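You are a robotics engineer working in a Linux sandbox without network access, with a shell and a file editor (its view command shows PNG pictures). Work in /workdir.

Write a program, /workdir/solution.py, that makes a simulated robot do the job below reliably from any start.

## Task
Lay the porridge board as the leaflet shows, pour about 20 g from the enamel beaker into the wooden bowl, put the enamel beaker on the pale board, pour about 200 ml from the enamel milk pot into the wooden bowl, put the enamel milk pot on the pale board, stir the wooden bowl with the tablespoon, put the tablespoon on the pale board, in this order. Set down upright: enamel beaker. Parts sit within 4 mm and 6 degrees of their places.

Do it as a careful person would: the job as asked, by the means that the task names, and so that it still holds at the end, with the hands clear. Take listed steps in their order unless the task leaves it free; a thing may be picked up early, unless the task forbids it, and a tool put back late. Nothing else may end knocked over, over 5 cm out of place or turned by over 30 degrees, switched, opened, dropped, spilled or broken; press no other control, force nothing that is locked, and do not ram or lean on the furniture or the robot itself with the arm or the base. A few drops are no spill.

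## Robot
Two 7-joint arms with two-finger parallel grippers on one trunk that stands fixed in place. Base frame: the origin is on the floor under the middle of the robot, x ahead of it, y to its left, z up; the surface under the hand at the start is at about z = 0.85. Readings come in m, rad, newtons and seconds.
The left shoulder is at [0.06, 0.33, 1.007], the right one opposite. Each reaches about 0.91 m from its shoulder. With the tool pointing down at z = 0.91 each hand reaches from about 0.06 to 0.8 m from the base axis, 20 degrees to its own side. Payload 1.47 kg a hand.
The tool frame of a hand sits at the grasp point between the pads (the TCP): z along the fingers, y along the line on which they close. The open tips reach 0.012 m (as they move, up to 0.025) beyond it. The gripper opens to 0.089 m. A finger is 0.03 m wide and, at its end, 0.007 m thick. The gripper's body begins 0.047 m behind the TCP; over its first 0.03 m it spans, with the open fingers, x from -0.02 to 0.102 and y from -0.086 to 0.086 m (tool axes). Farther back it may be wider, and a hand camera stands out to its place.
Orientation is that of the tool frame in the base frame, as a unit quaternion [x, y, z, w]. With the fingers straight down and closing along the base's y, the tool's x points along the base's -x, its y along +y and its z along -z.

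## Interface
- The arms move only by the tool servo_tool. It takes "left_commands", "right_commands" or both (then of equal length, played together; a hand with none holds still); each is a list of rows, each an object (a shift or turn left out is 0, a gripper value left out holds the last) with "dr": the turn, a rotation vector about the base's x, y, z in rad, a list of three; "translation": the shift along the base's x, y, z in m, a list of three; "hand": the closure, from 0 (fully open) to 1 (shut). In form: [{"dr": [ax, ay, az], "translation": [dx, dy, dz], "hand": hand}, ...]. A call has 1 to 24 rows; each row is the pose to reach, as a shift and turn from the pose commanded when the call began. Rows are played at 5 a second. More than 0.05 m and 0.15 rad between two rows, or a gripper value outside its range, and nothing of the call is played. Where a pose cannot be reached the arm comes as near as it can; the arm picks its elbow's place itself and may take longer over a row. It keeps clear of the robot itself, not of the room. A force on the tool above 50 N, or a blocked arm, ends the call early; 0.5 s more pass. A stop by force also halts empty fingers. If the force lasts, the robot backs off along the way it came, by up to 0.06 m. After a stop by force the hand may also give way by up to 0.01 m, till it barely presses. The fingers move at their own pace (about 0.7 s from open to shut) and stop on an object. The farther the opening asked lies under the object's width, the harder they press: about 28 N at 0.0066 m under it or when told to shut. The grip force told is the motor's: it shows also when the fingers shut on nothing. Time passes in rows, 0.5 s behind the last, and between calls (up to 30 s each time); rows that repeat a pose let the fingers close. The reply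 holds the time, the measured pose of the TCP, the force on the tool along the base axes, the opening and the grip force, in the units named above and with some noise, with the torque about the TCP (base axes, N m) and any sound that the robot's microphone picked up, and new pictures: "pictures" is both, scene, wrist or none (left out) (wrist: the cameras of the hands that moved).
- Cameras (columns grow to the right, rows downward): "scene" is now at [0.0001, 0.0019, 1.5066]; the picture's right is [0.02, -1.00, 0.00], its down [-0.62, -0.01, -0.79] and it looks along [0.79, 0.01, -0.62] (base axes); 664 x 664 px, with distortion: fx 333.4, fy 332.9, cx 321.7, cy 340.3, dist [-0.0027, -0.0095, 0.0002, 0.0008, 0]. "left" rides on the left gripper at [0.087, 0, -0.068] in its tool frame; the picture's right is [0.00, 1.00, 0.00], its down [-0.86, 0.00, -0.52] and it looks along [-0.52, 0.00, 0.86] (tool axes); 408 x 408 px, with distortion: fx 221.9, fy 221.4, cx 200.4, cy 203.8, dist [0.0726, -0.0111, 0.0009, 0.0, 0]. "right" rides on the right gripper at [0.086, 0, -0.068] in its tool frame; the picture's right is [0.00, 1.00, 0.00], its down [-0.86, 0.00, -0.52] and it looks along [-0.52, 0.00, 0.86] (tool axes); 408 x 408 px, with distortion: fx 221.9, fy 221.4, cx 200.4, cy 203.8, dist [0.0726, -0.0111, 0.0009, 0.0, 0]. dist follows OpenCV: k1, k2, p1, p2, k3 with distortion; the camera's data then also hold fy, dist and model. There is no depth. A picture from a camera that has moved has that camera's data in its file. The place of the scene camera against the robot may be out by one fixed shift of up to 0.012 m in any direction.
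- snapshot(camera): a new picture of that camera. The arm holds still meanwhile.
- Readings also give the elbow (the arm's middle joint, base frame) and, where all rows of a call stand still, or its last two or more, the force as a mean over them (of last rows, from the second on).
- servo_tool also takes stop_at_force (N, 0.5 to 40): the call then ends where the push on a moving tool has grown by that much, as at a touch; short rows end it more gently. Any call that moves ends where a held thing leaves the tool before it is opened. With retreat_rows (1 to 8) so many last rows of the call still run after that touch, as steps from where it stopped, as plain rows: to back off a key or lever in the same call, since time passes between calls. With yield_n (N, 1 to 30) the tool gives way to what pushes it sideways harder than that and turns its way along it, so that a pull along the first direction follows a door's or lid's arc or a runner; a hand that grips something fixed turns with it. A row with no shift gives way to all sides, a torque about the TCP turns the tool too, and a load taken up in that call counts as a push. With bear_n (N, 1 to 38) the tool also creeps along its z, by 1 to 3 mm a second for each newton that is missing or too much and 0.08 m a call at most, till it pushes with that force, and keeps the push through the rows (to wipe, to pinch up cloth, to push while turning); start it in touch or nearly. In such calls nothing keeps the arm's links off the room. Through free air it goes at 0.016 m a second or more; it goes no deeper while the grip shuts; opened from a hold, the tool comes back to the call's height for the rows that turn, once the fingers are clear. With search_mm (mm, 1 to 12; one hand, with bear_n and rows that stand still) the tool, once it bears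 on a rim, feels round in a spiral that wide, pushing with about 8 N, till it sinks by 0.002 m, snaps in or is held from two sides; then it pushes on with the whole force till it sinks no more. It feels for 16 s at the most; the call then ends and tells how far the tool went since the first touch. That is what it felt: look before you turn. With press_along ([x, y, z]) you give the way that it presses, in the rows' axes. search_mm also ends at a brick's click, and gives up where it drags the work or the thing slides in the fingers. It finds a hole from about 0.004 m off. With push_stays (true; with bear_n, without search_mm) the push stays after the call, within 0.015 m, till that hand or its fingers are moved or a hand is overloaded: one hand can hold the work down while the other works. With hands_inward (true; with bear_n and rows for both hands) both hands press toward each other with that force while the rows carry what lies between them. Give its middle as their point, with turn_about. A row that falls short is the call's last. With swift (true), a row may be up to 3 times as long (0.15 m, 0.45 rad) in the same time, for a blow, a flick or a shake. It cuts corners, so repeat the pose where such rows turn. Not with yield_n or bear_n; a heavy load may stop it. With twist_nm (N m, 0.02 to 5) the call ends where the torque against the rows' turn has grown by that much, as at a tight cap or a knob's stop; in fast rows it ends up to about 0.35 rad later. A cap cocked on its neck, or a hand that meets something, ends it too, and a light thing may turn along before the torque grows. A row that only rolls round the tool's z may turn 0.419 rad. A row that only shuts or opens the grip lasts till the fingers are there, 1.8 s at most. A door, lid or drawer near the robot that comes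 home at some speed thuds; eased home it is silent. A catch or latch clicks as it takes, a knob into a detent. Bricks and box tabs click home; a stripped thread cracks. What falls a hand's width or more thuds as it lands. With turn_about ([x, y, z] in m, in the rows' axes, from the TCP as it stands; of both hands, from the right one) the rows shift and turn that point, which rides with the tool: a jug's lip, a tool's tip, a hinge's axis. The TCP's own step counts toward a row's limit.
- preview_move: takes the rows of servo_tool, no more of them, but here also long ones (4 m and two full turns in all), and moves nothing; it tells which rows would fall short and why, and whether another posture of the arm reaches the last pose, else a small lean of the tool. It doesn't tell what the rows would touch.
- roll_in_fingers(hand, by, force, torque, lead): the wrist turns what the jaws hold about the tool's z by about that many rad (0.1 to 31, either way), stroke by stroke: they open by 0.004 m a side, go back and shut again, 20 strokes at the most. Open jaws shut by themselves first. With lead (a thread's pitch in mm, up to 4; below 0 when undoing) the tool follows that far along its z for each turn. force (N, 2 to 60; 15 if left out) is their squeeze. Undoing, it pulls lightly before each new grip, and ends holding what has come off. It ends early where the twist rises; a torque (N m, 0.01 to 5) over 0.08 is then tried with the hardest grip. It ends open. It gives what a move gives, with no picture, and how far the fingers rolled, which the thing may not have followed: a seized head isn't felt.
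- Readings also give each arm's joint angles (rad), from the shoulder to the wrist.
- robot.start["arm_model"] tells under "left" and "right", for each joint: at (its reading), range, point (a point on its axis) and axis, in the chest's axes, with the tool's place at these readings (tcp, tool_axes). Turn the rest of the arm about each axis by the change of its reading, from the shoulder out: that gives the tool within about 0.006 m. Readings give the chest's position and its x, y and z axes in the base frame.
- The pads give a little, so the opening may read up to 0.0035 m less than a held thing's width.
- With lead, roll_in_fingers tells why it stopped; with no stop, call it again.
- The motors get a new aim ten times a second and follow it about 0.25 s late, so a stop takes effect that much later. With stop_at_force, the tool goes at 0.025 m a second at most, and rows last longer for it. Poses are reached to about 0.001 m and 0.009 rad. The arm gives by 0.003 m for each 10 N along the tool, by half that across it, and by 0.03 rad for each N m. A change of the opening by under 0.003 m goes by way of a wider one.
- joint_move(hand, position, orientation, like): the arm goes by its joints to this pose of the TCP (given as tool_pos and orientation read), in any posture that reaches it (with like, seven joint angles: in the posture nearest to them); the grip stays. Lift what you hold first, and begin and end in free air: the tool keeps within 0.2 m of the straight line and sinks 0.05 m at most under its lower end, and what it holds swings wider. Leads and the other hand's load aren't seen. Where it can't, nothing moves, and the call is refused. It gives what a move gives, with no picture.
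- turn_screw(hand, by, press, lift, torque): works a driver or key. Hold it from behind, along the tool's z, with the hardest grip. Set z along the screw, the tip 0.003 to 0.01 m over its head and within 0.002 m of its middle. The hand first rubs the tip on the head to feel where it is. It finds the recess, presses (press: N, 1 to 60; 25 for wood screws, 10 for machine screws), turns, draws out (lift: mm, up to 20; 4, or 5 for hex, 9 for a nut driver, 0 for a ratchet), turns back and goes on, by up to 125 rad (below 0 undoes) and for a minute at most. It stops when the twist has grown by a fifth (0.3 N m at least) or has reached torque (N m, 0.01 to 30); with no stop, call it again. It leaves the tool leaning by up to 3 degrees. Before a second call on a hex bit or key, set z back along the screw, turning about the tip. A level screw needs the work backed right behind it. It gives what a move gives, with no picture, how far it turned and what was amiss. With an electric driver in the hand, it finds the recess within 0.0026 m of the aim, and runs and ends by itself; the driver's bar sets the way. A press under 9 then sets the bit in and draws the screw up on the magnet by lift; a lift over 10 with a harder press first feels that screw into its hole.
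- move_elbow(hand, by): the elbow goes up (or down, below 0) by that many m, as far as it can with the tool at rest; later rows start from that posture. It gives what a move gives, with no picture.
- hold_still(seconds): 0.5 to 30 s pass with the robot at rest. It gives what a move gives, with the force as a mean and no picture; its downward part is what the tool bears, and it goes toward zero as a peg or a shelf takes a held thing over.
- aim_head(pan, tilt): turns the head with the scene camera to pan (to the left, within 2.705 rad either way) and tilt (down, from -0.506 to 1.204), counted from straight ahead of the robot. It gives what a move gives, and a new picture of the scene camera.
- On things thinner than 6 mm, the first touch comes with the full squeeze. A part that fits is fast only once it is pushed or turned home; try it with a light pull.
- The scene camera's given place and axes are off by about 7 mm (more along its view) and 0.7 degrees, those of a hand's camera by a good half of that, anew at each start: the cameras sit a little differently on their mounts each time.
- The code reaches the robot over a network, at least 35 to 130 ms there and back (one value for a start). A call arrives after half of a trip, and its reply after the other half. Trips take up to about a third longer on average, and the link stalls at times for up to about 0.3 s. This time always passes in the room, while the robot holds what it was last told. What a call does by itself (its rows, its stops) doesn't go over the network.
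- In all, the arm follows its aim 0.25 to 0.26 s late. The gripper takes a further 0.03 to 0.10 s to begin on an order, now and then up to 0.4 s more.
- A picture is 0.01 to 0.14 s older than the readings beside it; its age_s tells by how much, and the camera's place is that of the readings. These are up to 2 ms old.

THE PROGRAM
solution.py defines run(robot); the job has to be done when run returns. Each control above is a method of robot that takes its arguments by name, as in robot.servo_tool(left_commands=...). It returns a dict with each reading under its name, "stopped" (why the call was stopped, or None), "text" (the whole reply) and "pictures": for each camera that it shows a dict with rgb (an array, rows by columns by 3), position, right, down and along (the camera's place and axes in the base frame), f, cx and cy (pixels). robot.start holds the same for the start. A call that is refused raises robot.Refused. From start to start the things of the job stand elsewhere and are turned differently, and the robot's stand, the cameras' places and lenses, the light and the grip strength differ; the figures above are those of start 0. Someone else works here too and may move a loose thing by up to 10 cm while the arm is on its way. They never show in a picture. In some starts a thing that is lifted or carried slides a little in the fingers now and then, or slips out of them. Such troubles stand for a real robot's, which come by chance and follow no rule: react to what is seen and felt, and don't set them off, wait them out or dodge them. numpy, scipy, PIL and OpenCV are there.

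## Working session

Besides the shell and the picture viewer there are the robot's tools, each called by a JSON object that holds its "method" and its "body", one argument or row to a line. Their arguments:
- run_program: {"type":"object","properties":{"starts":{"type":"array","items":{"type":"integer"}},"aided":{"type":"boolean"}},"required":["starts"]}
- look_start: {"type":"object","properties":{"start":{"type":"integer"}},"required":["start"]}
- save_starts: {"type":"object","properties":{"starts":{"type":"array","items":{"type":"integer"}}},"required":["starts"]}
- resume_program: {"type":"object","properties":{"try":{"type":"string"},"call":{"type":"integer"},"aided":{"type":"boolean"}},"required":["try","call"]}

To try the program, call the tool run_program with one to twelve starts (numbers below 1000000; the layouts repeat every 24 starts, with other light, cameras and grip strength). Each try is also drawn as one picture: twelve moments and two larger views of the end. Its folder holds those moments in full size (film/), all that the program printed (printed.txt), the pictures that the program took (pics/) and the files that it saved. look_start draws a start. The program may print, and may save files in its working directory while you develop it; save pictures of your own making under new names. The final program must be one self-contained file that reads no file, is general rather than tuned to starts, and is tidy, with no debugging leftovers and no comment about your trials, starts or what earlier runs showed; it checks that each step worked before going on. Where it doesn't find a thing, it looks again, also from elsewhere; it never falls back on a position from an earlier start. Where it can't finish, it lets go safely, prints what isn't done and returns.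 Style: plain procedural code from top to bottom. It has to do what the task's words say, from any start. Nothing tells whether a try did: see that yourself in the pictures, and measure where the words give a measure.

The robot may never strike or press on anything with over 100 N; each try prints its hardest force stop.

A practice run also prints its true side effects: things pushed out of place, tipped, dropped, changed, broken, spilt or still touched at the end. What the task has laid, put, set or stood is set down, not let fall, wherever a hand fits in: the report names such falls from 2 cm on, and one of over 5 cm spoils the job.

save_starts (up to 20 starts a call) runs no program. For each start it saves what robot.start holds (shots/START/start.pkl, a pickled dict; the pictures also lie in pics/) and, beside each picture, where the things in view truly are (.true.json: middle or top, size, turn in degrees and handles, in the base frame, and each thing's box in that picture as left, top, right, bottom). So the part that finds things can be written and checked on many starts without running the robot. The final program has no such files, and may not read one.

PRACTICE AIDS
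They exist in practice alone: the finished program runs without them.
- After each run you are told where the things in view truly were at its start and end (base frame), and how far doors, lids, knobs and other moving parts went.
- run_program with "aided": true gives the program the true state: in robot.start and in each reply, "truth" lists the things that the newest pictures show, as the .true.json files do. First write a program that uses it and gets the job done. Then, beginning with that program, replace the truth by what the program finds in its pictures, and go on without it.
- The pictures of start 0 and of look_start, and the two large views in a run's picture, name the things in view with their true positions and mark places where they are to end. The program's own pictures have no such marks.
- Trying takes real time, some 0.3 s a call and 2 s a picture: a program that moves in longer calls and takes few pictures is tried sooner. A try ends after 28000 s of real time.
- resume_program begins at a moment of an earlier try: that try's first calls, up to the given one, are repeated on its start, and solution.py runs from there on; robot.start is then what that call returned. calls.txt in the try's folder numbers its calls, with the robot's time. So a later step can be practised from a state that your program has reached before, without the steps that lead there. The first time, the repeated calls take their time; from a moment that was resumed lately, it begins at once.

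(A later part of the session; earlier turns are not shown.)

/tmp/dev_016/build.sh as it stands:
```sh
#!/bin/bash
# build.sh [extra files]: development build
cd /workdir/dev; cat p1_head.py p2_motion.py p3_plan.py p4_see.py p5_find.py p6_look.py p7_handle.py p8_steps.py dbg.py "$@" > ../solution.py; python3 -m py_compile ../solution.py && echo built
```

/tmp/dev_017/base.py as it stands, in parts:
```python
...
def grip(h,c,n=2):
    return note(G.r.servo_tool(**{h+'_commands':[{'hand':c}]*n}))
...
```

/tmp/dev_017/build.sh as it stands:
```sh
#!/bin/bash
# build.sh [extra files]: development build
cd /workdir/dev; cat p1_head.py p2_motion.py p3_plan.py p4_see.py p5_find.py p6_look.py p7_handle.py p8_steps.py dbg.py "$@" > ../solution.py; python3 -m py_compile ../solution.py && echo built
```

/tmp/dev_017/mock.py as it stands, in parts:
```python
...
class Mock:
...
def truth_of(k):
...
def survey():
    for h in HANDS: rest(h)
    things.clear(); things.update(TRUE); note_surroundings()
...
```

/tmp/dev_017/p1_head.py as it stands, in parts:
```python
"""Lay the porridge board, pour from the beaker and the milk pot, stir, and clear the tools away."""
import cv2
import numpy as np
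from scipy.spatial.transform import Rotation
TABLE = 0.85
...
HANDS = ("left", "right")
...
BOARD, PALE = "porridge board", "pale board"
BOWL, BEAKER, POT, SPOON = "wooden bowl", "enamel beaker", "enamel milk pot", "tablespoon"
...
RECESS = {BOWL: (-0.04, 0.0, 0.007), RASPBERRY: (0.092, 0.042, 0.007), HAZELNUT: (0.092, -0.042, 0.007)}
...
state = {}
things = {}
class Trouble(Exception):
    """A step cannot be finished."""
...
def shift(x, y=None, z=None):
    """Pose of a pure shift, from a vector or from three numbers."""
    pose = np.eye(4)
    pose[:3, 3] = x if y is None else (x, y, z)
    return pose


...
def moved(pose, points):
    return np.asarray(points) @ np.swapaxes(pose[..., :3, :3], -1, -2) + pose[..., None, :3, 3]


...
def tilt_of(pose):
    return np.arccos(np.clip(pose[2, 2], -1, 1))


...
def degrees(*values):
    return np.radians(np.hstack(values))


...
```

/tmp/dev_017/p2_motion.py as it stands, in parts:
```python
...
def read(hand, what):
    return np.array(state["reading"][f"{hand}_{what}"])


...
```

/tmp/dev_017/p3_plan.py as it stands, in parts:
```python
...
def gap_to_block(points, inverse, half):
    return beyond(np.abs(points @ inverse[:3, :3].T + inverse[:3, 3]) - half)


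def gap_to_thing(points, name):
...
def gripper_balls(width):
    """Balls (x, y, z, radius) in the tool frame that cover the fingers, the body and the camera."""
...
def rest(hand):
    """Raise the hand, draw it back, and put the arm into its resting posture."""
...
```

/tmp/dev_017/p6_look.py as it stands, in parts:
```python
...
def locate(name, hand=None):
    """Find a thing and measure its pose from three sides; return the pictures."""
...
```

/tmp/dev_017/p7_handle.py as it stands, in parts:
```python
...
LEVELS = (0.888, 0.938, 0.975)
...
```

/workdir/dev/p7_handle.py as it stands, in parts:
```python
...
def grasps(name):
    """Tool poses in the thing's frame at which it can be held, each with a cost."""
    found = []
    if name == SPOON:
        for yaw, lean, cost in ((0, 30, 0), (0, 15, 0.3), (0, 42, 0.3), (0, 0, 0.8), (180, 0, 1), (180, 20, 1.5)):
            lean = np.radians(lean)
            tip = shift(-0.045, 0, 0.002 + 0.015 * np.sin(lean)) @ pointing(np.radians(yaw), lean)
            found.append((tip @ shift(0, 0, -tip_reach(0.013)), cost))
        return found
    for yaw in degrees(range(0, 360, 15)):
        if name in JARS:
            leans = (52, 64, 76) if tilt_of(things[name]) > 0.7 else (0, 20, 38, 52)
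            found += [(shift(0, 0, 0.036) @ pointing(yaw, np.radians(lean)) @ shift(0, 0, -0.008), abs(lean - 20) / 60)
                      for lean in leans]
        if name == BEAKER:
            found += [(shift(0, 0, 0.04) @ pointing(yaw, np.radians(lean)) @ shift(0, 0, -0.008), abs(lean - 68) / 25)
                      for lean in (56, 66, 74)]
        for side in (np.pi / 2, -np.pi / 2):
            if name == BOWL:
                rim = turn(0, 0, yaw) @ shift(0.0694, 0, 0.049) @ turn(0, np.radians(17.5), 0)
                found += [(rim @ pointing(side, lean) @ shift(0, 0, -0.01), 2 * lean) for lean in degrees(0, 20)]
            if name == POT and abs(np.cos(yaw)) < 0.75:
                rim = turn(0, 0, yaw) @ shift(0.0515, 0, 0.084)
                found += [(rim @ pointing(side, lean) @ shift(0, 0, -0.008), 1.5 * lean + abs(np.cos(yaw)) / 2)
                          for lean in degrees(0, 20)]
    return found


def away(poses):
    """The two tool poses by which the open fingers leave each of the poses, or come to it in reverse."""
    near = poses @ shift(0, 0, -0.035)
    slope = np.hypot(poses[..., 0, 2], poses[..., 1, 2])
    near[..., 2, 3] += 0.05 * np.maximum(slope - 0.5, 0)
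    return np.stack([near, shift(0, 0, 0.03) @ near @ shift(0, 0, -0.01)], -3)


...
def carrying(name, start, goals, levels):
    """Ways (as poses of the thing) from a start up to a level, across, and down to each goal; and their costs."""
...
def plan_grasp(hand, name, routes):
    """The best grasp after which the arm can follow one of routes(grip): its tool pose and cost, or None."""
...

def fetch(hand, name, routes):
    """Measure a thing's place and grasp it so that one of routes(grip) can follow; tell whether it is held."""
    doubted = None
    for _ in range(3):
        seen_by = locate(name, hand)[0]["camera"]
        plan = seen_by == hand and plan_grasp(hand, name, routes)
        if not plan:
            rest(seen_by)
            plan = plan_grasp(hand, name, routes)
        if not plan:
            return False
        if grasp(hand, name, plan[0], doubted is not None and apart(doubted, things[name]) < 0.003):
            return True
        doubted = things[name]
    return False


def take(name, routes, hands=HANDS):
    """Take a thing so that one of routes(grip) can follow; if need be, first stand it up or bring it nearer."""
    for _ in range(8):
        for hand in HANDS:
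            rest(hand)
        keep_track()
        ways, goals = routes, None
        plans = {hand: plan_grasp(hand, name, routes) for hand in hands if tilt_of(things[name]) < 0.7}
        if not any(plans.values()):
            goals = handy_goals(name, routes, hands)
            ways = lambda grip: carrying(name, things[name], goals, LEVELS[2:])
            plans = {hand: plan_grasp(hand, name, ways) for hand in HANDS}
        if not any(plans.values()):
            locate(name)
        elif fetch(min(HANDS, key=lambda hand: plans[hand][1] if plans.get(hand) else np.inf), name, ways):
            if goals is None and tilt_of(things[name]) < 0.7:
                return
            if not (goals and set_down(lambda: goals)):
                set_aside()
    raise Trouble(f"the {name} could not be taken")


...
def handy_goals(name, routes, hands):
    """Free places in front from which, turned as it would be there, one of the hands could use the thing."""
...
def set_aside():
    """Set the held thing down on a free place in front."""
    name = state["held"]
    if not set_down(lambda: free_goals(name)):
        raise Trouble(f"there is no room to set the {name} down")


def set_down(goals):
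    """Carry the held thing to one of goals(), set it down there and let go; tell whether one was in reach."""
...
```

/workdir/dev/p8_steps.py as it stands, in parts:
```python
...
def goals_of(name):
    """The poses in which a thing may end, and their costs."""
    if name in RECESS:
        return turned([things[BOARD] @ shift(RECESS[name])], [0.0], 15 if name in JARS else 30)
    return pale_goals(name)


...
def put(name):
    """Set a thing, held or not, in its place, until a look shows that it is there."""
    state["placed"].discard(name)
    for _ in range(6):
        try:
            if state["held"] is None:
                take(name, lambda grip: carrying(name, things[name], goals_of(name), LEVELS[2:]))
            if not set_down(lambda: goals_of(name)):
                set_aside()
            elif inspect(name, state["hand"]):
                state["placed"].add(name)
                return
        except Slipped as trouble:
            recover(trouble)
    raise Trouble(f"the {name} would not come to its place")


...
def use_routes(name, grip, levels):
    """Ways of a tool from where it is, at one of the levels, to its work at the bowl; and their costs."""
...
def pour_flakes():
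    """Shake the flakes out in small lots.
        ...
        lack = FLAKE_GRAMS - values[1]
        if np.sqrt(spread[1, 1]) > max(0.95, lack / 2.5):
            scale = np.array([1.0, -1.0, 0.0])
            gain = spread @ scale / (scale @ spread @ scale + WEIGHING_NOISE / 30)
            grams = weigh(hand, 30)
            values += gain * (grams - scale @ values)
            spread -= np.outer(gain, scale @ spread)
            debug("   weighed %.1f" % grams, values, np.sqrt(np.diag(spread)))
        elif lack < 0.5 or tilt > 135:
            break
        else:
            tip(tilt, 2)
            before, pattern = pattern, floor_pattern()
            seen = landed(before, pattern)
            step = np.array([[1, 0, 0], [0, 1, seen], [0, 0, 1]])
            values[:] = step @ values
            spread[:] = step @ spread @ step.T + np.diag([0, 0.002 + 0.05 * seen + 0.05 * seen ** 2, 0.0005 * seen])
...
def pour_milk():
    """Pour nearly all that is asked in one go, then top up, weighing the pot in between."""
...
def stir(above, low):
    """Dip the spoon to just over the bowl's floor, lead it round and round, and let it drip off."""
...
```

```bash
cd /workdir; export OMP_NUM_THREADS=1 OPENBLAS_NUM_THREADS=1; cat > /tmp/t5.py <<'E'
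import sys; sys.argv=sys.argv[:1]+sys.argv[1:]
src=open('/workdir/dev/mock.py').read().split("if __name__")[0]; exec(src)
for k in eval(sys.argv[1]):
    TRUE=truth_of(k); OUT=[]; r=Mock(k)
    state.update(robot=r, reading=r.start, arms=r.start["arm_model"], chest=shift(r.start["chest position"]), hand="left", held=None, placed=set(), heading=0.0, surroundings=[], failed=[])
    survey()
    for n in RECESS: things[n]=things[BOARD]@shift(RECESS[n])
    plan=plan_grasp('left',BEAKER,lambda grip: use_routes(BEAKER,grip,LEVELS[2:]))
    if not plan: print(k,'none'); continue
    pose=plan[0]; head=np.r_[away(pose)[::-1],[pose]]; balls=gripper_balls(0.085); pts=moved(head,balls[:,:3])
    out={n:gap_to_thing(pts,n)-balls[:,3] for n in things if n!=BEAKER}; out['table']=pts[...,2]-TABLE-balls[:,3]
    for i,b in enumerate(state['surroundings']): out['s%d'%i]=gap_to_block(pts,*b)-balls[:,3]
    print(k,LAST,'lean %.0f yaw %.0f'%(np.degrees(np.arccos(-pose[2,2])),np.degrees(np.arctan2(pose[1,2],pose[0,2]))),things[BEAKER][:2,3],[(n,'%.0f'%(1000*g.min()),np.unravel_index(g.argmin(),g.shape)[1]) for n,g in out.items() if g.min()<0.022],flush=True)
E
python3 /tmp/t5.py "range(0,24,2)" > /tmp/a.txt & python3 /tmp/t5.py "range(1,24,2)" > /tmp/b.txt; wait; cat /tmp/a.txt /tmp/b.txt | sed 's/np.int64//g'
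```

```text
0 ['l2.7/18'] lean 56 yaw -55 [ 0.698 -0.073] [('raspberry jar', '21', (23))]
2 ['l3.2/19'] lean 66 yaw -70 [ 0.654 -0.303] [('raspberry jar', '21', (27)), ('enamel milk pot', '20', (18))]
4 ['l2.9/16'] lean 56 yaw -57 [ 0.679 -0.06 ] [('raspberry jar', '16', (23))]
6 ['l1.9/19'] lean 66 yaw -93 [0.662 0.006] []
8 ['l3.0/15'] lean 56 yaw -78 [ 0.674 -0.121] [('raspberry jar', '15', (18)), ('s2', '18', (16))]
10 ['l3.1/14'] lean 56 yaw -86 [ 0.671 -0.111] [('s2', '14', (16))]
12 ['l2.7/17'] lean 56 yaw -78 [ 0.657 -0.1  ] [('raspberry jar', '17', (23))]
14 ['l3.5/12'] lean 74 yaw -92 [ 0.649 -0.214] [('enamel milk pot', '12', (19))]
16 ['l2.6/17'] lean 56 yaw -66 [0.69  0.092] [('wooden bowl', '17', (25)), ('s2', '18', (17))]
18 ['l2.7/18'] lean 56 yaw -60 [ 0.682 -0.072] [('raspberry jar', '18', (23))]
20 ['l3.0/13'] lean 66 yaw -90 [ 0.63  -0.205] [('enamel milk pot', '13', (19))]
22 ['l3.4/15'] lean 66 yaw -85 [ 0.637 -0.273] [('wooden bowl', '19', (27)), ('enamel milk pot', '15', (7))]
1 ['l3.1/14'] lean 56 yaw -67 [ 0.68  -0.033] [('wooden bowl', '14', (25))]
3 ['l2.7/19'] lean 66 yaw -58 [ 0.677 -0.18 ] [('wooden bowl', '20', (26))]
5 ['l3.1/14'] lean 66 yaw -71 [ 0.69  -0.203] [('s2', '14', (16))]
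7 ['l2.5/19'] lean 66 yaw -70 [ 0.699 -0.183] [('s2', '20', (16))]
9 ['l2.2/19'] lean 66 yaw -92 [ 0.655 -0.09 ] []
11 ['l2.8/17'] lean 56 yaw -81 [ 0.661 -0.163] [('raspberry jar', '17', (25))]
13 ['l2.2/19'] lean 66 yaw -96 [ 0.653 -0.139] []
15 ['l2.2/19'] lean 66 yaw -84 [ 0.651 -0.156] []
17 ['l2.7/18'] lean 56 yaw -81 [ 0.657 -0.195] []
19 ['l2.7/19'] lean 66 yaw -90 [ 0.654 -0.217] []
21 ['l3.1/15'] lean 56 yaw -64 [ 0.694 -0.073] [('s2', '15', (17))]
23 none
```

```bash
cd /workdir; export OMP_NUM_THREADS=1 OPENBLAS_NUM_THREADS=1; python3 - <<'E'
def sub(f,a,b):
    s=open(f).read(); assert s.count(a)==1,(f,a,s.count(a)); open(f,'w').write(s.replace(a,b))
sub('dev/p7_handle.py','''def fetch(hand, name, routes):
    """Measure a thing's place and grasp it so that one of routes(grip) can follow; tell whether it is held."""
''','''def fetch(hand, name, routes, cost):
    """Measure a thing's place and grasp it so that one of routes(grip) can follow; tell whether it is held.

    The arm starts from rest unless it finds a grasp of about the given cost from where it has looked.
    """
''')
sub('dev/p7_handle.py','''        if not plan:
            rest(seen_by)''','''        if not plan or plan[1] > cost + 0.5:
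            rest(seen_by)''')
sub('dev/p7_handle.py','''        ways, goals = routes, None
        plans = {hand: plan_grasp(hand, name, routes) for hand in hands if tilt_of(things[name]) < 0.7}
        if not any(plans.values()):
            goals = handy_goals(name, routes, hands)
            ways = lambda grip: carrying(name, things[name], goals, LEVELS[2:])
            plans = {hand: plan_grasp(hand, name, ways) for hand in HANDS}
        if not any(plans.values()):
            locate(name)
        elif fetch(min(HANDS, key=lambda hand: plans[hand][1] if plans.get(hand) else np.inf), name, ways):
            if goals is None and tilt_of(things[name]) < 0.7:
                return
            if not (goals and set_down(lambda: goals)):
                set_aside()
    raise Trouble(f"the {name} could not be taken")
''','''        ways, goals = routes, None
        best = best_hand(name, ways, hands) if tilt_of(things[name]) < 0.7 else None
        if best is None:
            goals = handy_goals(name, routes, hands)
            ways = partial(routes_to, name, goals)
            best = best_hand(name, ways, HANDS)
        if best is None:
            locate(name)
        elif fetch(best[1], name, ways, best[0]):
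            if goals is None and tilt_of(things[name]) < 0.7:
                return
            if not (goals and set_down(lambda: goals)):
                set_aside()
    raise Trouble(f"the {name} could not be taken")
''')
sub('dev/p7_handle.py','''def take(name, routes, hands=HANDS):''','''def routes_to(name, goals, _grip):
    """High ways of a thing from where it is to the goals, which are the same for every grip."""
    return carrying(name, things[name], goals, LEVELS[2:])


def best_hand(name, routes, hands):
    """The cost of the best grasp that one of the hands has, and that hand; or None."""
    plans = [(plan_grasp(hand, name, routes), hand) for hand in hands]
    return min(((plan[1], hand) for plan, hand in plans if plan), default=None)


def take(name, routes, hands=HANDS):''')
sub('dev/p1_head.py','''import cv2
''','''from functools import partial

import cv2
''')
sub('dev/p8_steps.py','''take(name, lambda grip: carrying(name, things[name], goals_of(name), LEVELS[2:]))''','''take(name, lambda grip: routes_to(name, goals_of(name), grip))''')
sub('dev/p8_steps.py','''            if name == SPOON:
                stir(*poses[:2])
            else:
                pour_flakes() if name == BEAKER else pour_milk()
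''','''            if name == BEAKER:
                pour_flakes()
            elif name == POT:
                pour_milk()
            else:
                stir(*poses[:2])
''')
E
python3 dev/mock.py "[23,19,21,4]" > /tmp/a.txt & python3 dev/mock.py "[18,20,22,1]" > /tmp/b.txt; wait; cat /tmp/a.txt /tmp/b.txt | cut -c1-260
```

```text
23 sim 414 cpu 74 | Gl0.6/48 Pl0.2/48 | Gl1.0/26 Pl0.6/26 | Gl1.9/10 Pl2.1/10 | Gr2.3/22 Pr1.1/23 Gl2.0/18 | Pl1.3/44 (0,35) | Gr0.9/47 Pr0.9/45 Gl1.9/16 | Pl3.5/36 (100,-15) | Gr2.6/48 Pr1.7/36 Gl3.1/13 | Pl3.7/17 (-60,-35)
19 sim 361 cpu 53 | Gl0.8/48 Pl0.2/48 | Gl0.5/28 Pl0.6/28 | Gl0.8/24 Pl0.8/24 | Gl2.7/19 | Pl1.4/43 (0,35) | Gl2.4/15 | Pl1.6/30 (100,5) | Gr2.4/25 Pr1.8/43 Gl2.8/13 | Pl3.5/5 (-60,-45)
21 sim 344 cpu 44 | Gl0.4/31 Pl0.1/47 | Gl0.9/22 Pl0.9/22 | Gl1.6/10 Pl1.8/10 | Gl3.1/15 | Pl1.0/43 (0,35) | Gl1.8/15 | Pl1.2/29 (100,5) | Gl2.1/13 | Pl2.8/29 Gl3.4/16 Pl3.7/11 (-50,-45)
4 sim 360 cpu 73 | Gl0.4/31 Pl0.2/31 | Gl0.5/28 Pl0.6/28 | Gl0.7/24 Pl0.6/24 | Gl2.9/16 | Pl1.1/43 (0,35) | Gr1.5/47 Pr1.6/45 Gl1.4/16 | Pl1.5/30 (100,5) | Gl3.6/13 | Pl3.5/13 (-50,-45)
18 sim 358 cpu 53 | Gl0.8/33 Pl0.2/33 | Gl0.6/28 Pl0.6/28 | Gl0.8/24 Pl0.7/24 | Gl2.7/18 | Pl1.1/43 (0,35) | Gl2.5/15 | Pl1.2/29 (100,5) | Gr2.9/31 Pr2.0/41 Gl3.5/13 | Pl2.6/26 (-50,-35)
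20 sim 327 cpu 35 | Gl0.7/44 Pl0.2/44 ('move ended', 'left', None, np.float64(0.2260935050386085)) | Gl0.7/27 Pl0.8/28 | Gl1.4/20 Pl1.1/20 | Gl3.0/13 | Pl1.3/34 (0,35) | Gl2.3/16 | Pl0.8/29 (100,5) | Gl3.1/13 | Pl3.4/10 (-50,-45)
22 sim 359 cpu 45 | Gl0.7/34 Pl0.2/32 | Gl0.5/29 Pl0.7/29 | Gl1.1/23 Pl0.9/23 | Gl3.4/15 | Pl1.5/34 (0,35) | Gl2.7/15 | Pl1.2/29 (100,5) | Gr1.5/57 Pr1.4/45 Gl2.9/13 | Pl3.6/5 (-60,-45)
1 sim 345 cpu 55 | Gl0.5/33 Pl0.2/43 | Gl1.0/28 Pl0.6/28 | Gl1.0/24 Pl1.1/24 | Gl3.4/7 | Pl1.3/44 (-0,35) | Gl3.8/15 | Pl0.7/29 (100,5) | Gr2.5/28 Pr1.9/40 Gl4.1/12 | Pl3.6/3 (-40,-45)
```

```bash
cd /workdir; export OMP_NUM_THREADS=1 OPENBLAS_NUM_THREADS=1; python3 dev/mock.py "[20]" v | grep -n -B8 -A6 "move ended" | cut -c1-200 | head -40; dev/build.sh x_dump.py
```

```text
11-[6|2.6] chose right wooden bowl cost 0.95 room 0.044 arm 0.185 margin 0.88 jerk 0.18 reach 0.605 own 0.15 of 75
12-[6|2.7] chose left None cost 0.10 room 0.096 arm 0.280 margin 0.45 jerk 0.10 reach 0.263 own 0.20 of 38
13-[8|2.9] chose left None cost 0.22 room 0.073 arm 0.253 margin 0.38 jerk 0.11 reach 0.264 own 0.24 of 31
14-[10|3.1] chose left None cost 1.27 room 0.073 arm 0.206 margin 0.15 jerk 0.19 reach 0.239 own 0.13 of 29
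15-[12|3.1] located wooden bowl 
16-[12|4.3] chose left wooden bowl cost 0.74 room 0.044 arm 0.182 margin 0.39 jerk 0.21 reach 0.514 own 0.13 of 86
17-[19|4.3] grasped wooden bowl 0.0075 [-0.  0.  0.] 
18-[20|4.6] chose left wooden bowl cost 0.20 room 0.044 arm 0.187 margin 0.75 jerk 0.10 reach 0.495 own 0.21 of 27
19:[25|4.6] move ended left None 0.023000005406829734 [-1.3858 -0.4526  1.9845  1.9497  0.1258  1.0267  0.0091] []
20-[25|4.6] lowered wooden bowl 0.0000 [-0.  0.] False
21-[27|4.8] chose left None cost 1.10 room 0.087 arm 0.282 margin 0.89 jerk 0.44 reach 0.386 own 0.25 of 32
22:[28|4.8] move ended left None 0.2260935050386085 [-0.6894  0.2333  1.3581  2.1964 -0.4901  1.1855  0.5029] []
23-[28|4.9] chose left None cost 2.64 room 0.018 arm 0.185 margin 0.99 jerk 0.35 reach 0.510 own 0.35 of 28
24-[33|5.0] chose left None cost 0.13 room 0.096 arm 0.280 margin 0.63 jerk 0.10 reach 0.314 own 0.21 of 41
25-[36|5.2] chose left None cost 0.15 room 0.083 arm 0.255 margin 0.58 jerk 0.13 reach 0.310 own 0.26 of 36
26-[37|5.3] chose left None cost 0.77 room 0.078 arm 0.251 margin 0.47 jerk 0.19 reach 0.333 own 0.15 of 32
27-[40|5.4] located wooden bowl 
28-[40|5.4] in place? wooden bowl True [-0.04  -0.     0.007]  
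--
34-[46|7.7] chose left None cost 1.00 room 0.032 arm 0.145 margin 0.37 jerk 0.37 reach 0.347 own 0.35 of 17
35-[48|7.8] chose left None cost 1.40 room 0.030 arm 0.078 margin 0.34 jerk 0.19 reach 0.226 own 0.29 of 14
36-[50|7.8] located raspberry jar 
37-[50|10.0] chose left raspberry jar cost 2.70 room 0.012 arm 0.082 margin 0.42 jerk 0.33 reach 0.442 own 0.19 of 3
38-[50|10.1] chose left None cost 2.50 room 0.056 arm 0.109 margin 0.37 jerk 0.41 reach 0.247 own 0.33 of 36
39-[55|11.7] chose left raspberry jar cost 0.67 room 0.027 arm 0.122 margin 0.86 jerk 0.10 reach 0.512 own 0.21 of 84
40-[62|11.8] grasped raspberry jar 0.047 [-0.  0.  0.] 
41-[63|12.0] chose left raspberry jar cost 0.80 room 0.028 arm 0.122 margin 1.17 jerk 0.10 reach 0.512 own 0.36 of 21
42:[70|12.1] move ended left None 0.021000004265434195 [-0.0457  0.4275  0.6967  1.9117 -0.1777  0.5907 -0.3863] []
43-[70|12.1] lowered raspberry jar 0.0000 [-0.  0.] False
44-[73|12.2] chose left None cost 0.63 room 0.067 arm 0.210 margin 0.66 jerk 0.13 reach 0.312 own 0.26 of 32
45-[74|12.3] chose left None cost 0.66 room 0.026 arm 0.166 margin 0.67 jerk 0.29 reach 0.363 own 0.27 of 17
46-[76|12.5] chose left None cost 2.37 room 0.021 arm 0.167 margin 0.71 jerk 0.18 reach 0.264 own 0.30 of 7
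47-[78|12.5] located raspberry jar 
48-[78|12.5] in place? raspberry jar True [0.092 0.042 0.007]  
--
51-[82|14.0] chose left hazelnut jar cost 1.08 room 0.018 arm 0.153 margin 0.90 jerk 0.16 reach 0.550 own 0.21 of 83
52-[82|14.3] chose left None cost 0.67 room 0.089 arm 0.200 margin 0.70 jerk 0.13 reach 0.358 own 0.21 of 34
53-[84|14.4] chose left None cost 1.17 room 0.032 arm 0.159 margin 0.79 jerk 0.46 reach 0.407 own 0.33 of 16
54-[86|14.5] chose left None cost 1.97 room 0.032 arm 0.159 margin 0.88 jerk 0.22 reach 0.312 own 0.35 of 7
55-[88|14.5] located hazelnut jar 
built
```

```bash
cd /workdir; sed -i 's/elif lack < 0.5 or tilt > 135:/elif lack < 0.2 or tilt > 135:/' dev/p8_steps.py; grep -n "lack < 0.2" dev/p8_steps.py; dev/build.sh x_dump.py
```

```text
247:        elif lack < 0.2 or tilt > 135:
built
```

{"method": "run_program", "body": {
  "starts": [24,25,29,34,40,41,42,43,44,45,46,47],
  "aided": true
}}

```text
start 24: the program ran to its end; ended at 2278 s after 783 calls; force stops 0; side effects: spilled 22 ml or g; something was spilt; picture: runs/018_start24/film.png
truly, at the start (base frame, m): porridge board middle [0.52, 0.058, 0.858], turned -90.0 degrees; wooden bowl middle [0.523, 0.304, 0.882], turned -88.0 degrees; raspberry jar middle [0.706, 0.301, 0.887], turned 106.0 degrees; hazelnut jar middle [0.784, 0.169, 0.887], turned 147.0 degrees; enamel beaker middle [0.698, -0.073, 0.893], turned -10.0 degrees; pale board top [0.727, 0.239, 0.861], turned -87.0 degrees; enamel milk pot middle [0.518, -0.221, 0.9], turned 93.0 degrees; tablespoon middle [0.594, -0.38, 0.859], turned 179.0 degrees
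truly, at the end (base frame, m): porridge board middle [0.52, 0.058, 0.858], turned -90.0 degrees; wooden bowl middle [0.52, 0.099, 0.889], turned -90.0 degrees; raspberry jar middle [0.561, -0.035, 0.883], turned 106.0 degrees; hazelnut jar middle [0.476, -0.033, 0.883], turned 176.0 degrees; enamel beaker middle [0.767, 0.244, 0.904], turned -15.0 degrees; pale board top [0.727, 0.239, 0.861], turned -87.0 degrees; enamel milk pot middle [0.73, 0.152, 0.911], turned 119.0 degrees; tablespoon middle [0.677, 0.29, 0.87], turned -90.0 degrees; pale board middle [0.727, 0.239, 0.855], turned -87.0 degrees
truly, parts that move: left hot plate heat dial turns from 210 (shut) to 0 (open) degrees: 210 at the start, 210 to 210 on the way, 210 at the end; kitchen scale tare button slides from 0 (shut) to 2 (open) mm: -0 at the start, -0 to -0 on the way, -0 at the end; right hot plate heat dial turns from 210 (shut) to 0 (open) degrees: 210 at the start, 210 to 210 on the way, 210 at the end
13
[624 2249|4738]    picture 223 left 624 check_hold
[624 2249|4738] hold tablespoon best 0.0 0.0000 0.47 still 0.47
[624 2249|4738]    width 0.0164 | err mm [-0.4  1.   1.5] yaw -87/-87 tilt 0.2/0
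[625 2249|4741]    picture 224 scene 625 keep_track
[625 2249|4741]    there? pale board scene 0.71 0.56
[625 2249|4741]    there? enamel beaker scene 0.37 0.55
[628 2255|4754]    stopped: servo_tool stopped in row 7 (left hand): the force on the tool changed by as much as was asked; the commanded pose now lies on the row's line, as far along as the tool got
[628 2255|4754] move ended left stopped in row 7 (left hand): the force on the tool changed by as much as was asked; the commanded pose now lies on the row's line, as far along as the tool got 0.023919968484679775 [-0.539  0.656  0.525  1.471  0.087  1.108 -1.67 ] 
[628 2255|4754] lowered tablespoon 0.0008 [0.0004 0.001 ] True
[630 2258|4760] chose left None cost 0.22 room 0.081 arm 0.231 margin 0.93 jerk 0.15 reach 0.396 own 0.31 of 40
[632 2262|4766]    picture 225 left 632 look
[632 2262|4767]    rated tablespoon 0.85 [0.6736 0.2877 0.869 ] -89 0
[632 2262|4767] in place? tablespoon True [0.0496 0.0504 0.011 ] | err mm [-3.4 -2.3  0.5] yaw -89/-90 tilt 0.0/0 | err mm [-0.2  0.8  0. ] yaw -90/-90 tilt 0.0/0
[632 2262|4767] chose left None cost 0.08 room 0.084 arm 0.242 margin 0.65 jerk 0.09 reach 0.317 own 0.25 of 41
[634 2265|4772]    picture 226 left 634 look
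[634 2265|4773]    rated wooden bowl 0.96 [0.5196 0.1001 0.8885] 0 0
[634 2265|4773] chose left None cost 0.15 room 0.082 arm 0.259 margin 0.59 jerk 0.13 reach 0.313 own 0.25 of 37
[636 2267|4777]    picture 227 left 636 look
[636 2267|4778] chose left None cost 0.77 room 0.079 arm 0.252 margin 0.49 jerk 0.19 reach 0.337 own 0.15 of 31
[638 2270|4784]    picture 228 left 638 look
[638 2270|4784]    rated wooden bowl 0.91 [0.5193 0.0997 0.8885] 0 0
[638 2270|4784] located wooden bowl | err mm [-0.7  0.7 -0.5] yaw -0/-90 tilt 0.0/0
[638 2270|4784] in place? wooden bowl True [-0.0411 -0.0007  0.007 ] | err mm [-0.7  0.7 -0.5] yaw -0/-90 tilt 0.0/0 | err mm [-0.3  0.7  0. ] yaw -90/-90 tilt 0.0/0
[638 2270|4785] chose left None cost 1.82 room 0.115 arm 0.295 margin 0.77 jerk 0.02 reach 0.380 own 0.15 of 36
[641 2274|4793]    picture 229 scene 641 keep_track
[641 2274|4795] chose left None cost 0.12 room 0.115 arm 0.300 margin 0.66 jerk 0.09 reach 0.323 own 0.20 of 41
[643 2278|4801]    picture 230 left 643 look
wall 4801.019490480423 cpu 155.300578734

start 25: the program ran to its end; ended at 1900 s after 587 calls; force stops 0; side effects: none; picture: runs/018_start25/film.png
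truly, at the start (base frame, m): porridge board middle [0.503, 0.03, 0.858], turned -89.0 degrees; wooden bowl middle [0.536, 0.273, 0.882], turned -96.0 degrees; raspberry jar middle [0.726, 0.312, 0.887], turned -164.0 degrees; hazelnut jar middle [0.678, 0.051, 0.881], turned -172.0 degrees; enamel beaker middle [0.68, -0.033, 0.893], turned -67.0 degrees; pale board top [0.72, 0.235, 0.861], turned -90.0 degrees; enamel milk pot middle [0.54, -0.221, 0.9], turned 150.0 degrees; tablespoon middle [0.625, -0.368, 0.859], turned 2.0 degrees
truly, at the end (base frame, m): porridge board middle [0.503, 0.03, 0.858], turned -89.0 degrees; wooden bowl middle [0.502, 0.069, 0.889], turned -96.0 degrees; raspberry jar middle [0.548, -0.061, 0.883], turned 168.0 degrees; hazelnut jar middle [0.464, -0.063, 0.883], turned -81.0 degrees; enamel beaker middle [0.303, 0.173, 0.893], turned -40.0 degrees; enamel milk pot middle [0.54, -0.221, 0.9], turned 150.0 degrees; tablespoon middle [0.625, -0.368, 0.859], turned 2.0 degrees; pale board middle [0.72, 0.235, 0.855], turned -90.0 degrees
truly, parts that move: left hot plate heat dial turns from 210 (shut) to 0 (open) degrees: 210 at the start, 210 to 210 on the way, 210 at the end
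8]    weighed 75.4 [105.0915  24.4792   1.6749] [0.5827 1.0497 0.1178]
[493 1782|3278]    weighed 77.5 [105.0784  24.7486   1.6913] [0.5826 1.0165 0.1168]
[494 1812|3322]    weighed 79.5 [105.0752  24.8131   1.6952] [0.5824 0.9878 0.1158]
[495 1843|3358]    weighed 74.4 [105.0545  25.2384   1.721 ] [0.5823 0.9629 0.1151]
[496 1874|3397]    weighed 78.5 [105.0502  25.3279   1.7265] [0.5823 0.9409 0.1144]
[496 1874|3397] flakes poured [105.0502  25.3279   1.7265] [0.5823 0.9409 0.1144]
Stopped: 25 g came out of the enamel beaker.
[497 1877|3401] recover 25 g came out of the enamel beaker
[498 1877|3404]    picture 170 left 498 check_hold
[498 1877|3404] hold enamel beaker best -7.5 0.0000 0.84 still 0.67
[498 1877|3404]    width 0.0521 | err mm [-0.6 -1.1 -2.1] yaw 15/-53 tilt 7.2/2
[499 1877|3407]    picture 171 scene 499 keep_track
[499 1877|3411] chose left enamel beaker cost 1.27 room 0.045 arm 0.163 margin 0.42 jerk 0.11 reach 0.467 own 0.22 of 26
[501 1882|3417]    picture 172 left 501 check_hold
[501 1882|3417] hold enamel beaker best 0.0 0.0000 0.84 still 0.84
[501 1882|3417]    width 0.0521 | err mm [-0.4 -1.1 -1.7] yaw 30/-39 tilt 0.1/6
[502 1882|3421]    picture 173 scene 502 keep_track
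[502 1882|3421]    there? pale board scene 0.62 0.68
[502 1882|3421]    there? raspberry jar scene 0.68 0.56
[505 1888|3430]    stopped: servo_tool stopped in row 7 (left hand): the force on the tool changed by as much as was asked; the commanded pose now lies on the row's line, as far along as the tool got
[505 1888|3430] move ended left stopped in row 7 (left hand): the force on the tool changed by as much as was asked; the commanded pose now lies on the row's line, as far along as the tool got 0.023254041766630734 [ 1.707 -0.061 -0.522  2.503 -0.738  1.475  2.627] 
[505 1888|3430] lowered enamel beaker -0.0002 [-0.0002 -0.0004] True
[507 1892|3434] chose left None cost 1.83 room 0.077 arm 0.272 margin 0.56 jerk 0.10 reach 0.411 own 0.21 of 36
Not done: pour 20 g from the enamel beaker.
Not done: put the enamel beaker on the pale board.
Not done: pour 200 ml from the enamel milk pot.
Not done: put the enamel milk pot on the pale board.
Not done: stir the wooden bowl.
Not done: put the tablespoon on the pale board.
Not done: check that everything is still in its place.
[509 1897|3440] chose left None cost 0.12 room 0.115 arm 0.230 margin 0.66 jerk 0.09 reach 0.322 own 0.20 of 41
[511 1900|3447]    picture 174 left 511 look
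wall 3447.114210128784 cpu 107.862892191

start 29: the program ran to its end; ended at 278 s after 227 calls; force stops 0; side effects: none; picture: runs/018_start29/film.png
truly, at the start (base frame, m): porridge board middle [0.499, 0.011, 0.858], turned -87.0 degrees; wooden bowl middle [0.514, 0.251, 0.882], turned -91.0 degrees; raspberry jar middle [0.691, -0.02, 0.874], turned 4.0 degrees; hazelnut jar middle [0.725, 0.112, 0.887], turned 149.0 degrees; enamel beaker middle [0.69, -0.203, 0.893], turned -11.0 degrees; pale board top [0.724, 0.187, 0.861], turned -91.0 degrees; enamel milk pot middle [0.508, -0.223, 0.9], turned 83.0 degrees; tablespoon middle [0.593, -0.365, 0.859], turned 168.0 degrees
truly, at the end (base frame, m): porridge board middle [0.499, 0.011, 0.858], turned -87.0 degrees; wooden bowl middle [0.496, 0.05, 0.889], turned -89.0 degrees; raspberry jar middle [0.423, 0.241, 0.876], turned 43.0 degrees; hazelnut jar middle [0.725, 0.112, 0.887], turned 149.0 degrees; enamel beaker middle [0.69, -0.203, 0.893], turned -11.0 degrees; pale board top [0.724, 0.187, 0.861], turned -91.0 degrees; enamel milk pot middle [0.508, -0.223, 0.9], turned 83.0 degrees; tablespoon middle [0.593, -0.365, 0.859], turned 168.0 degrees; pale board middle [0.724, 0.187, 0.855], turned -91.0 degrees
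truly, parts that move: left hot plate heat dial turns from 210 (shut) to 0 (open) degrees: 210 at the start, 210 to 210 on the way, 210 at the end
0
[146 253|630]    picture 60 right 146 note_looks
[148 254|635]    picture 61 right 148 check_hold
[148 254|635] hold raspberry jar best 1.5 0.0000 0.65 still 0.65
[148 254|635]    width 0.0475 | err mm [-1.   1.7  1.1] yaw 148/4 tilt 90.4/90
[149 254|638]    picture 62 scene 149 keep_track
[149 254|639]    there? porridge board scene 0.91 0.85
[149 254|639]    there? enamel milk pot scene 0.74 0.78
[149 254|641] chose right raspberry jar cost 2.23 room 0.026 arm 0.086 margin 0.68 jerk 0.12 reach 0.586 own 0.14 of 19
[151 260|650]    picture 63 right 151 check_hold
[151 260|650] hold raspberry jar best 4.5 0.0000 0.47 still 0.46
[151 260|650]    width 0.0473 | err mm [-4.1 -1.1 -0.9] yaw 0/43 tilt 0.2/2
[152 260|655]    picture 64 scene 152 keep_track
[152 260|656]    there? enamel beaker scene 0.12 0.95
[152 260|656]    rated enamel beaker 0.35 [ 0.7329 -0.1539  0.8923] 0 0
[152 260|656]    rated enamel beaker 0.38 [ 0.7588 -0.1029  0.8923] 0 0
[152 260|656]    rated enamel beaker 0.35 [ 0.5523 -0.1069  0.9082] 0 0
[152 260|656] moved: enamel beaker None | err mm [ 0.6  1.4 -0.5] yaw 0/-11 tilt 0.0/0
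[155 267|665]    stopped: servo_tool stopped in row 9 (right hand): the force on the tool changed by as much as was asked; the commanded pose now lies on the row's line, as far along as the tool got
[155 267|665] move ended right stopped in row 9 (right hand): the force on the tool changed by as much as was asked; the commanded pose now lies on the row's line, as far along as the tool got 0.02077519339130516 [ 0.805  0.672  0.553  1.88  -2.058  1.269  2.382] 
[155 267|665] lowered raspberry jar -0.0005 [ 0.0002 -0.0006] True
Stopped: the raspberry jar could not be taken.
[157 270|669] recover the raspberry jar could not be taken
[157 270|669] chose right None cost 1.83 room 0.090 arm 0.193 margin 0.84 jerk 0.08 reach 0.449 own 0.15 of 34
Not done: lay the raspberry jar on the porridge board.
Not done: lay the hazelnut jar on the porridge board.
Not done: pour 20 g from the enamel beaker.
Not done: put the enamel beaker on the pale board.
Not done: pour 200 ml from the enamel milk pot.
Not done: put the enamel milk pot on the pale board.
Not done: stir the wooden bowl.
Not done: put the tablespoon on the pale board.
Not done: check that everything is still in its place.
[159 275|676] chose left None cost 0.13 room 0.115 arm 0.298 margin 0.66 jerk 0.09 reach 0.325 own 0.20 of 41
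[161 278|680]    picture 65 left 161 look
wall 679.9286801815033 cpu 68.962335686

start 34: the program ran to its end; ended at 3629 s after 894 calls; force stops 0; side effects: spilled 19 ml or g; something was spilt; picture: runs/018_start34/film.png
truly, at the start (base frame, m): porridge board middle [0.53, 0.1, 0.858], turned -90.0 degrees; wooden bowl middle [0.46, 0.358, 0.882], turned -79.0 degrees; raspberry jar middle [0.736, 0.342, 0.887], turned -46.0 degrees; hazelnut jar middle [0.776, 0.224, 0.887], turned 32.0 degrees; enamel beaker middle [0.671, -0.111, 0.893], turned -56.0 degrees; pale board top [0.72, 0.285, 0.861], turned -90.0 degrees; enamel milk pot middle [0.533, -0.138, 0.9], turned 115.0 degrees; tablespoon middle [0.523, -0.285, 0.859], turned -173.0 degrees; trivet middle [0.605, -0.475, 0.859], turned -86.0 degrees; kitchen scale tare button middle [0.501, -0.75, 0.869], slid to -0.0 (shut 0.0, open 0.002); kitchen scale middle [0.59, -0.7, 0.859], turned -93.0 degrees
truly, at the end (base frame, m): porridge board middle [0.537, 0.098, 0.858], turned -93.0 degrees; wooden bowl middle [0.538, 0.138, 0.889], turned -86.0 degrees; raspberry jar middle [0.574, 0.005, 0.883], turned -78.0 degrees; hazelnut jar middle [0.49, 0.009, 0.883], turned 86.0 degrees; enamel beaker middle [0.76, 0.28, 0.904], turned -33.0 degrees; pale board top [0.72, 0.285, 0.861], turned -90.0 degrees; enamel milk pot middle [0.719, 0.194, 0.911], turned 115.0 degrees; tablespoon middle [0.675, 0.337, 0.87], turned -92.0 degrees; pale board middle [0.72, 0.285, 0.855], turned -90.0 degrees; trivet middle [0.605, -0.475, 0.859], turned -86.0 degrees
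truly, parts that move: kitchen scale tare button slides from 0 (shut) to 2 (open) mm: -0 at the start, -0 to -0 on the way, -0 at the end; left hot plate heat dial turns from 210 (shut) to 0 (open) degrees: 210 at the start, 210 to 210 on the way, 210 at the end; right hot plate heat dial turns from 210 (shut) to 0 (open) degrees: 210 at the start, 210 to 210 on the way, 210 at the end

[722 3600|6673]    picture 242 left 722 check_hold
[722 3600|6673] hold tablespoon best 0.0 0.0000 0.59 still 0.59
[722 3600|6673]    width 0.0164 | err mm [-0.8 -0.3  1.9] yaw -89/-89 tilt 0.2/1
[723 3600|6676]    picture 243 scene 723 keep_track
[723 3600|6676]    there? pale board scene 0.67 0.51
[723 3600|6676]    there? enamel beaker scene 0.41 0.58
[726 3606|6686]    stopped: servo_tool stopped in row 9 (left hand): the force on the tool changed by as much as was asked; the commanded pose now lies on the row's line, as far along as the tool got
[726 3606|6686] move ended left stopped in row 9 (left hand): the force on the tool changed by as much as was asked; the commanded pose now lies on the row's line, as far along as the tool got 0.023008042072284227 [-0.485  0.644  0.419  1.429  0.01   1.145 -1.714] 
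[726 3606|6686] lowered tablespoon 0.0000 [0.0012 0.0011] True
[728 3609|6691] chose left None cost 0.23 room 0.086 arm 0.237 margin 0.91 jerk 0.15 reach 0.392 own 0.32 of 39
[730 3613|6698]    picture 244 left 730 look
[730 3613|6698]    rated tablespoon 0.88 [0.6744 0.3359 0.869 ] -92 0
[730 3613|6698] in place? tablespoon True [0.0513 0.0455 0.011 ] | err mm [-0.6 -1.1  0.5] yaw -92/-92 tilt 0.0/0 | err mm [-0.8 -0.8 -0. ] yaw -93/-93 tilt 0.0/0
[730 3613|6699] chose left None cost 0.07 room 0.082 arm 0.241 margin 0.64 jerk 0.08 reach 0.317 own 0.26 of 41
[732 3615|6703]    picture 245 left 732 look
[732 3615|6703]    rated wooden bowl 0.93 [0.537  0.1383 0.8885] -3 0
[732 3615|6704] chose left None cost 0.16 room 0.083 arm 0.261 margin 0.59 jerk 0.14 reach 0.313 own 0.26 of 36
[734 3618|6708]    picture 246 left 734 look
[734 3618|6709] chose left None cost 0.78 room 0.079 arm 0.251 margin 0.48 jerk 0.20 reach 0.337 own 0.15 of 31
[736 3621|6714]    picture 247 left 736 look
[736 3621|6714]    rated wooden bowl 0.92 [0.5372 0.1381 0.8885] -3 0
[736 3621|6714] located wooden bowl | err mm [-0.8  0.1 -0.5] yaw -3/-86 tilt 0.0/0
[736 3621|6714] in place? wooden bowl True [-0.0409 -0.0012  0.007 ] | err mm [-0.8  0.1 -0.5] yaw -3/-86 tilt 0.0/0 | err mm [-0.7 -0.8 -0. ] yaw -93/-93 tilt 0.0/0
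[736 3621|6715] chose left None cost 1.82 room 0.115 arm 0.297 margin 0.78 jerk 0.03 reach 0.374 own 0.15 of 36
[739 3625|6722]    picture 248 scene 739 keep_track
[739 3625|6724] chose left None cost 0.12 room 0.115 arm 0.299 margin 0.66 jerk 0.09 reach 0.323 own 0.20 of 41
[741 3628|6728]    picture 249 left 741 look
wall 6728.610747098923 cpu 183.759469401

start 40: the program ran to its end; ended at 1601 s after 593 calls; force stops 0; side effects: flake beaker tipped; spilled 7 ml or g; something was spilt; picture: runs/018_start40/film.png
truly, at the start (base frame, m): porridge board middle [0.507, 0.154, 0.858], turned -90.0 degrees; wooden bowl middle [0.5, 0.407, 0.882], turned -75.0 degrees; raspberry jar middle [0.771, 0.225, 0.887], turned -1.0 degrees; hazelnut jar middle [0.678, 0.337, 0.887], turned 133.0 degrees; enamel beaker middle [0.69, 0.092, 0.893], turned -171.0 degrees; enamel milk pot middle [0.526, -0.127, 0.9], turned -121.0 degrees; tablespoon middle [0.689, -0.21, 0.859], turned 81.0 degrees; trivet middle [0.605, -0.425, 0.859], turned -86.0 degrees; kitchen scale tare button middle [0.501, -0.7, 0.869], slid to -0.0 (shut 0.0, open 0.002); kitchen scale middle [0.59, -0.65, 0.859], turned -93.0 degrees
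truly, at the end (base frame, m): porridge board middle [0.507, 0.154, 0.858], turned -90.0 degrees; wooden bowl middle [0.506, 0.193, 0.889], turned -72.0 degrees; raspberry jar middle [0.55, 0.063, 0.883], turned -31.0 degrees; hazelnut jar middle [0.466, 0.061, 0.883], turned 130.0 degrees; enamel beaker middle [0.3, 0.094, 0.876], turned 179.0 degrees; pale board top [0.72, 0.335, 0.861], turned -90.0 degrees; enamel milk pot middle [0.526, -0.127, 0.9], turned -121.0 degrees; tablespoon middle [0.689, -0.21, 0.859], turned 81.0 degrees; pale board middle [0.72, 0.335, 0.855], turned -90.0 degrees; trivet middle [0.605, -0.425, 0.859], turned -86.0 degrees
truly, parts that move: kitchen scale tare button slides from 0 (shut) to 2 (open) mm: -0 at the start, -0 to -0 on the way, -0 at the end; left hot plate heat dial turns from 210 (shut) to 0 (open) degrees: 210 at the start, 210 to 210 on the way, 210 at the end; right hot plate heat dial turns from 210 (shut) to 0 (open) degrees: 210 at the start, 210 to 210 on the way, 210 at the end
5 2.2538 0.1299]
[505 1561|3582]    picture 175 left 505 check_hold
[505 1561|3582] hold enamel beaker best 3.0 0.0013 0.47 still 0.47
[505 1561|3582]    width 0.0477 | err mm [ -8.1  31.1 -38.1] yaw 11/-161 tilt 82.3/112
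[505 1561|3582]    lot at 133.7 seen -0.00 [105.7743  11.6848   0.5187] [0.5875 2.2542 0.1299]
[508 1568|3594]    picture 176 left 508 check_hold
[508 1568|3595] hold enamel beaker best 1.5 0.0013 0.48 still 0.48
[508 1568|3595]    width 0.0477 | err mm [ -7.4  29.9 -37.9] yaw 10/-161 tilt 81.9/112
[508 1568|3595]    lot at 134.3 seen -0.00 [105.7743  11.6848   0.5187] [0.5875 2.2547 0.1299]
[511 1574|3607]    picture 177 left 511 check_hold
[511 1574|3607] hold enamel beaker best 1.5 0.0013 0.48 still 0.48
[511 1574|3607]    width 0.0477 | err mm [ -8.   30.2 -38.2] yaw 10/-161 tilt 82.1/112
[511 1574|3607]    lot at 134.9 seen -0.00 [105.7743  11.6848   0.5187] [0.5875 2.2551 0.1299]
[511 1574|3607] flakes poured [105.7743  11.6848   0.5187] [0.5875 2.2551 0.1299]
Stopped: 12 g came out of the enamel beaker.
[512 1578|3615] recover 12 g came out of the enamel beaker
[513 1578|3617]    picture 178 left 513 check_hold
[513 1578|3617] hold enamel beaker best 3.0 0.0013 0.46 still 0.45
[513 1578|3617]    width 0.0477 | err mm [  8.5 -31.9 -36.5] yaw -15/-175 tilt 0.2/30
[514 1578|3621]    picture 179 scene 514 keep_track
[514 1578|3624] chose left enamel beaker cost 1.98 room 0.043 arm 0.084 margin 0.28 jerk 0.15 reach 0.393 own 0.48 of 10
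[516 1582|3629]    picture 180 left 516 check_hold
[516 1582|3629] hold enamel beaker best 3.0 0.0000 0.45 still 0.44
[516 1582|3629]    width 0.0477 | err mm [  0.  -32.8 -36.6] yaw -30/170 tilt 0.3/30
[517 1582|3633]    picture 181 scene 517 keep_track
[517 1582|3633]    there? pale board scene 0.72 0.62
[520 1590|3645] lowered enamel beaker -0.0228 [ 0.     -0.0003] False
[522 1593|3648] chose left None cost 1.96 room 0.107 arm 0.106 margin 0.42 jerk 0.10 reach 0.330 own 0.49 of 36
Not done: pour 20 g from the enamel beaker.
Not done: put the enamel beaker on the pale board.
Not done: pour 200 ml from the enamel milk pot.
Not done: put the enamel milk pot on the pale board.
Not done: stir the wooden bowl.
Not done: put the tablespoon on the pale board.
Not done: check that everything is still in its place.
[524 1598|3654] chose left None cost 0.10 room 0.115 arm 0.278 margin 0.55 jerk 0.08 reach 0.290 own 0.20 of 38
[526 1600|3658]    picture 182 left 526 look
wall 3658.2009341716766 cpu 105.067516076

start 41: the program ran to its end; ended at 1441 s after 561 calls; force stops 3, the hardest at 61 N; side effects: flake beaker tipped; flake beaker was dropped, not set down; picture: runs/018_start41/film.png
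truly, at the start (base frame, m): porridge board middle [0.53, 0.05, 0.858], turned -90.0 degrees; wooden bowl middle [0.488, 0.321, 0.882], turned -89.0 degrees; raspberry jar middle [0.653, 0.302, 0.887], turned 162.0 degrees; hazelnut jar middle [0.732, 0.293, 0.887], turned 29.0 degrees; enamel beaker middle [0.657, -0.195, 0.893], turned 54.0 degrees; pale board top [0.72, 0.235, 0.861], turned -90.0 degrees; enamel milk pot middle [0.501, -0.248, 0.9], turned 175.0 degrees; tablespoon middle [0.568, -0.372, 0.859], turned 5.0 degrees
truly, at the end (base frame, m): porridge board middle [0.531, 0.044, 0.858], turned -91.0 degrees; wooden bowl middle [0.547, 0.093, 0.893], turned -75.0 degrees; raspberry jar middle [0.571, -0.049, 0.883], turned 130.0 degrees; hazelnut jar middle [0.488, -0.046, 0.883], turned 15.0 degrees; enamel beaker middle [0.41, 0.265, 0.876], turned -141.0 degrees; pale board top [0.72, 0.235, 0.861], turned -90.0 degrees; enamel milk pot middle [0.501, -0.248, 0.9], turned 175.0 degrees; tablespoon middle [0.568, -0.372, 0.859], turned 5.0 degrees; pale board middle [0.72, 0.235, 0.855], turned -90.0 degrees
truly, parts that move: left hot plate heat dial turns from 210 (shut) to 0 (open) degrees: 210 at the start, 210 to 210 on the way, 210 at the end
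3 margin 0.88 jerk 0.10 reach 0.432 own 0.21 of 42
[455 1424|3227]    picture 156 right 455 look
[455 1424|3227]    rated enamel beaker 0.3 [0.5191 0.0976 0.9082] 165 0
[455 1424|3227]    rated enamel beaker 0.43 [ 0.5863 -0.0614  0.9082] 0 0
[455 1424|3227]    rated enamel beaker 0.41 [ 0.5513 -0.2035  0.8923] 0 0
[455 1424|3227]    rated enamel beaker 0.42 [ 0.5494 -0.0815  0.9082] 0 0
[455 1424|3229] chose right None cost 0.12 room 0.108 arm 0.246 margin 0.50 jerk 0.12 reach 0.274 own 0.25 of 38
[457 1428|3234]    picture 157 right 457 look
[457 1428|3234]    rated enamel beaker 0.3 [0.5225 0.0956 0.9083] 165 0
[457 1428|3234]    rated enamel beaker 0.38 [ 0.2002 -0.2939  0.8923] 0 0
[457 1428|3234]    rated enamel beaker 0.41 [ 0.4605 -0.2199  0.8923] 0 0
[457 1428|3234]    rated enamel beaker 0.4 [0.4478 0.0778 0.9083] 0 0
[457 1428|3236] chose right None cost 0.05 room 0.134 arm 0.261 margin 0.46 jerk 0.04 reach 0.269 own 0.21 of 38
[459 1430|3240]    picture 158 right 459 look
[459 1430|3240]    rated enamel beaker 0.3 [0.5181 0.0954 0.9083] 165 0
[459 1430|3241]    rated enamel beaker 0.42 [ 0.6216 -0.4118  0.8923] 0 0
[459 1430|3241]    rated enamel beaker 0.41 [ 0.495  -0.2906  0.8923] 0 0
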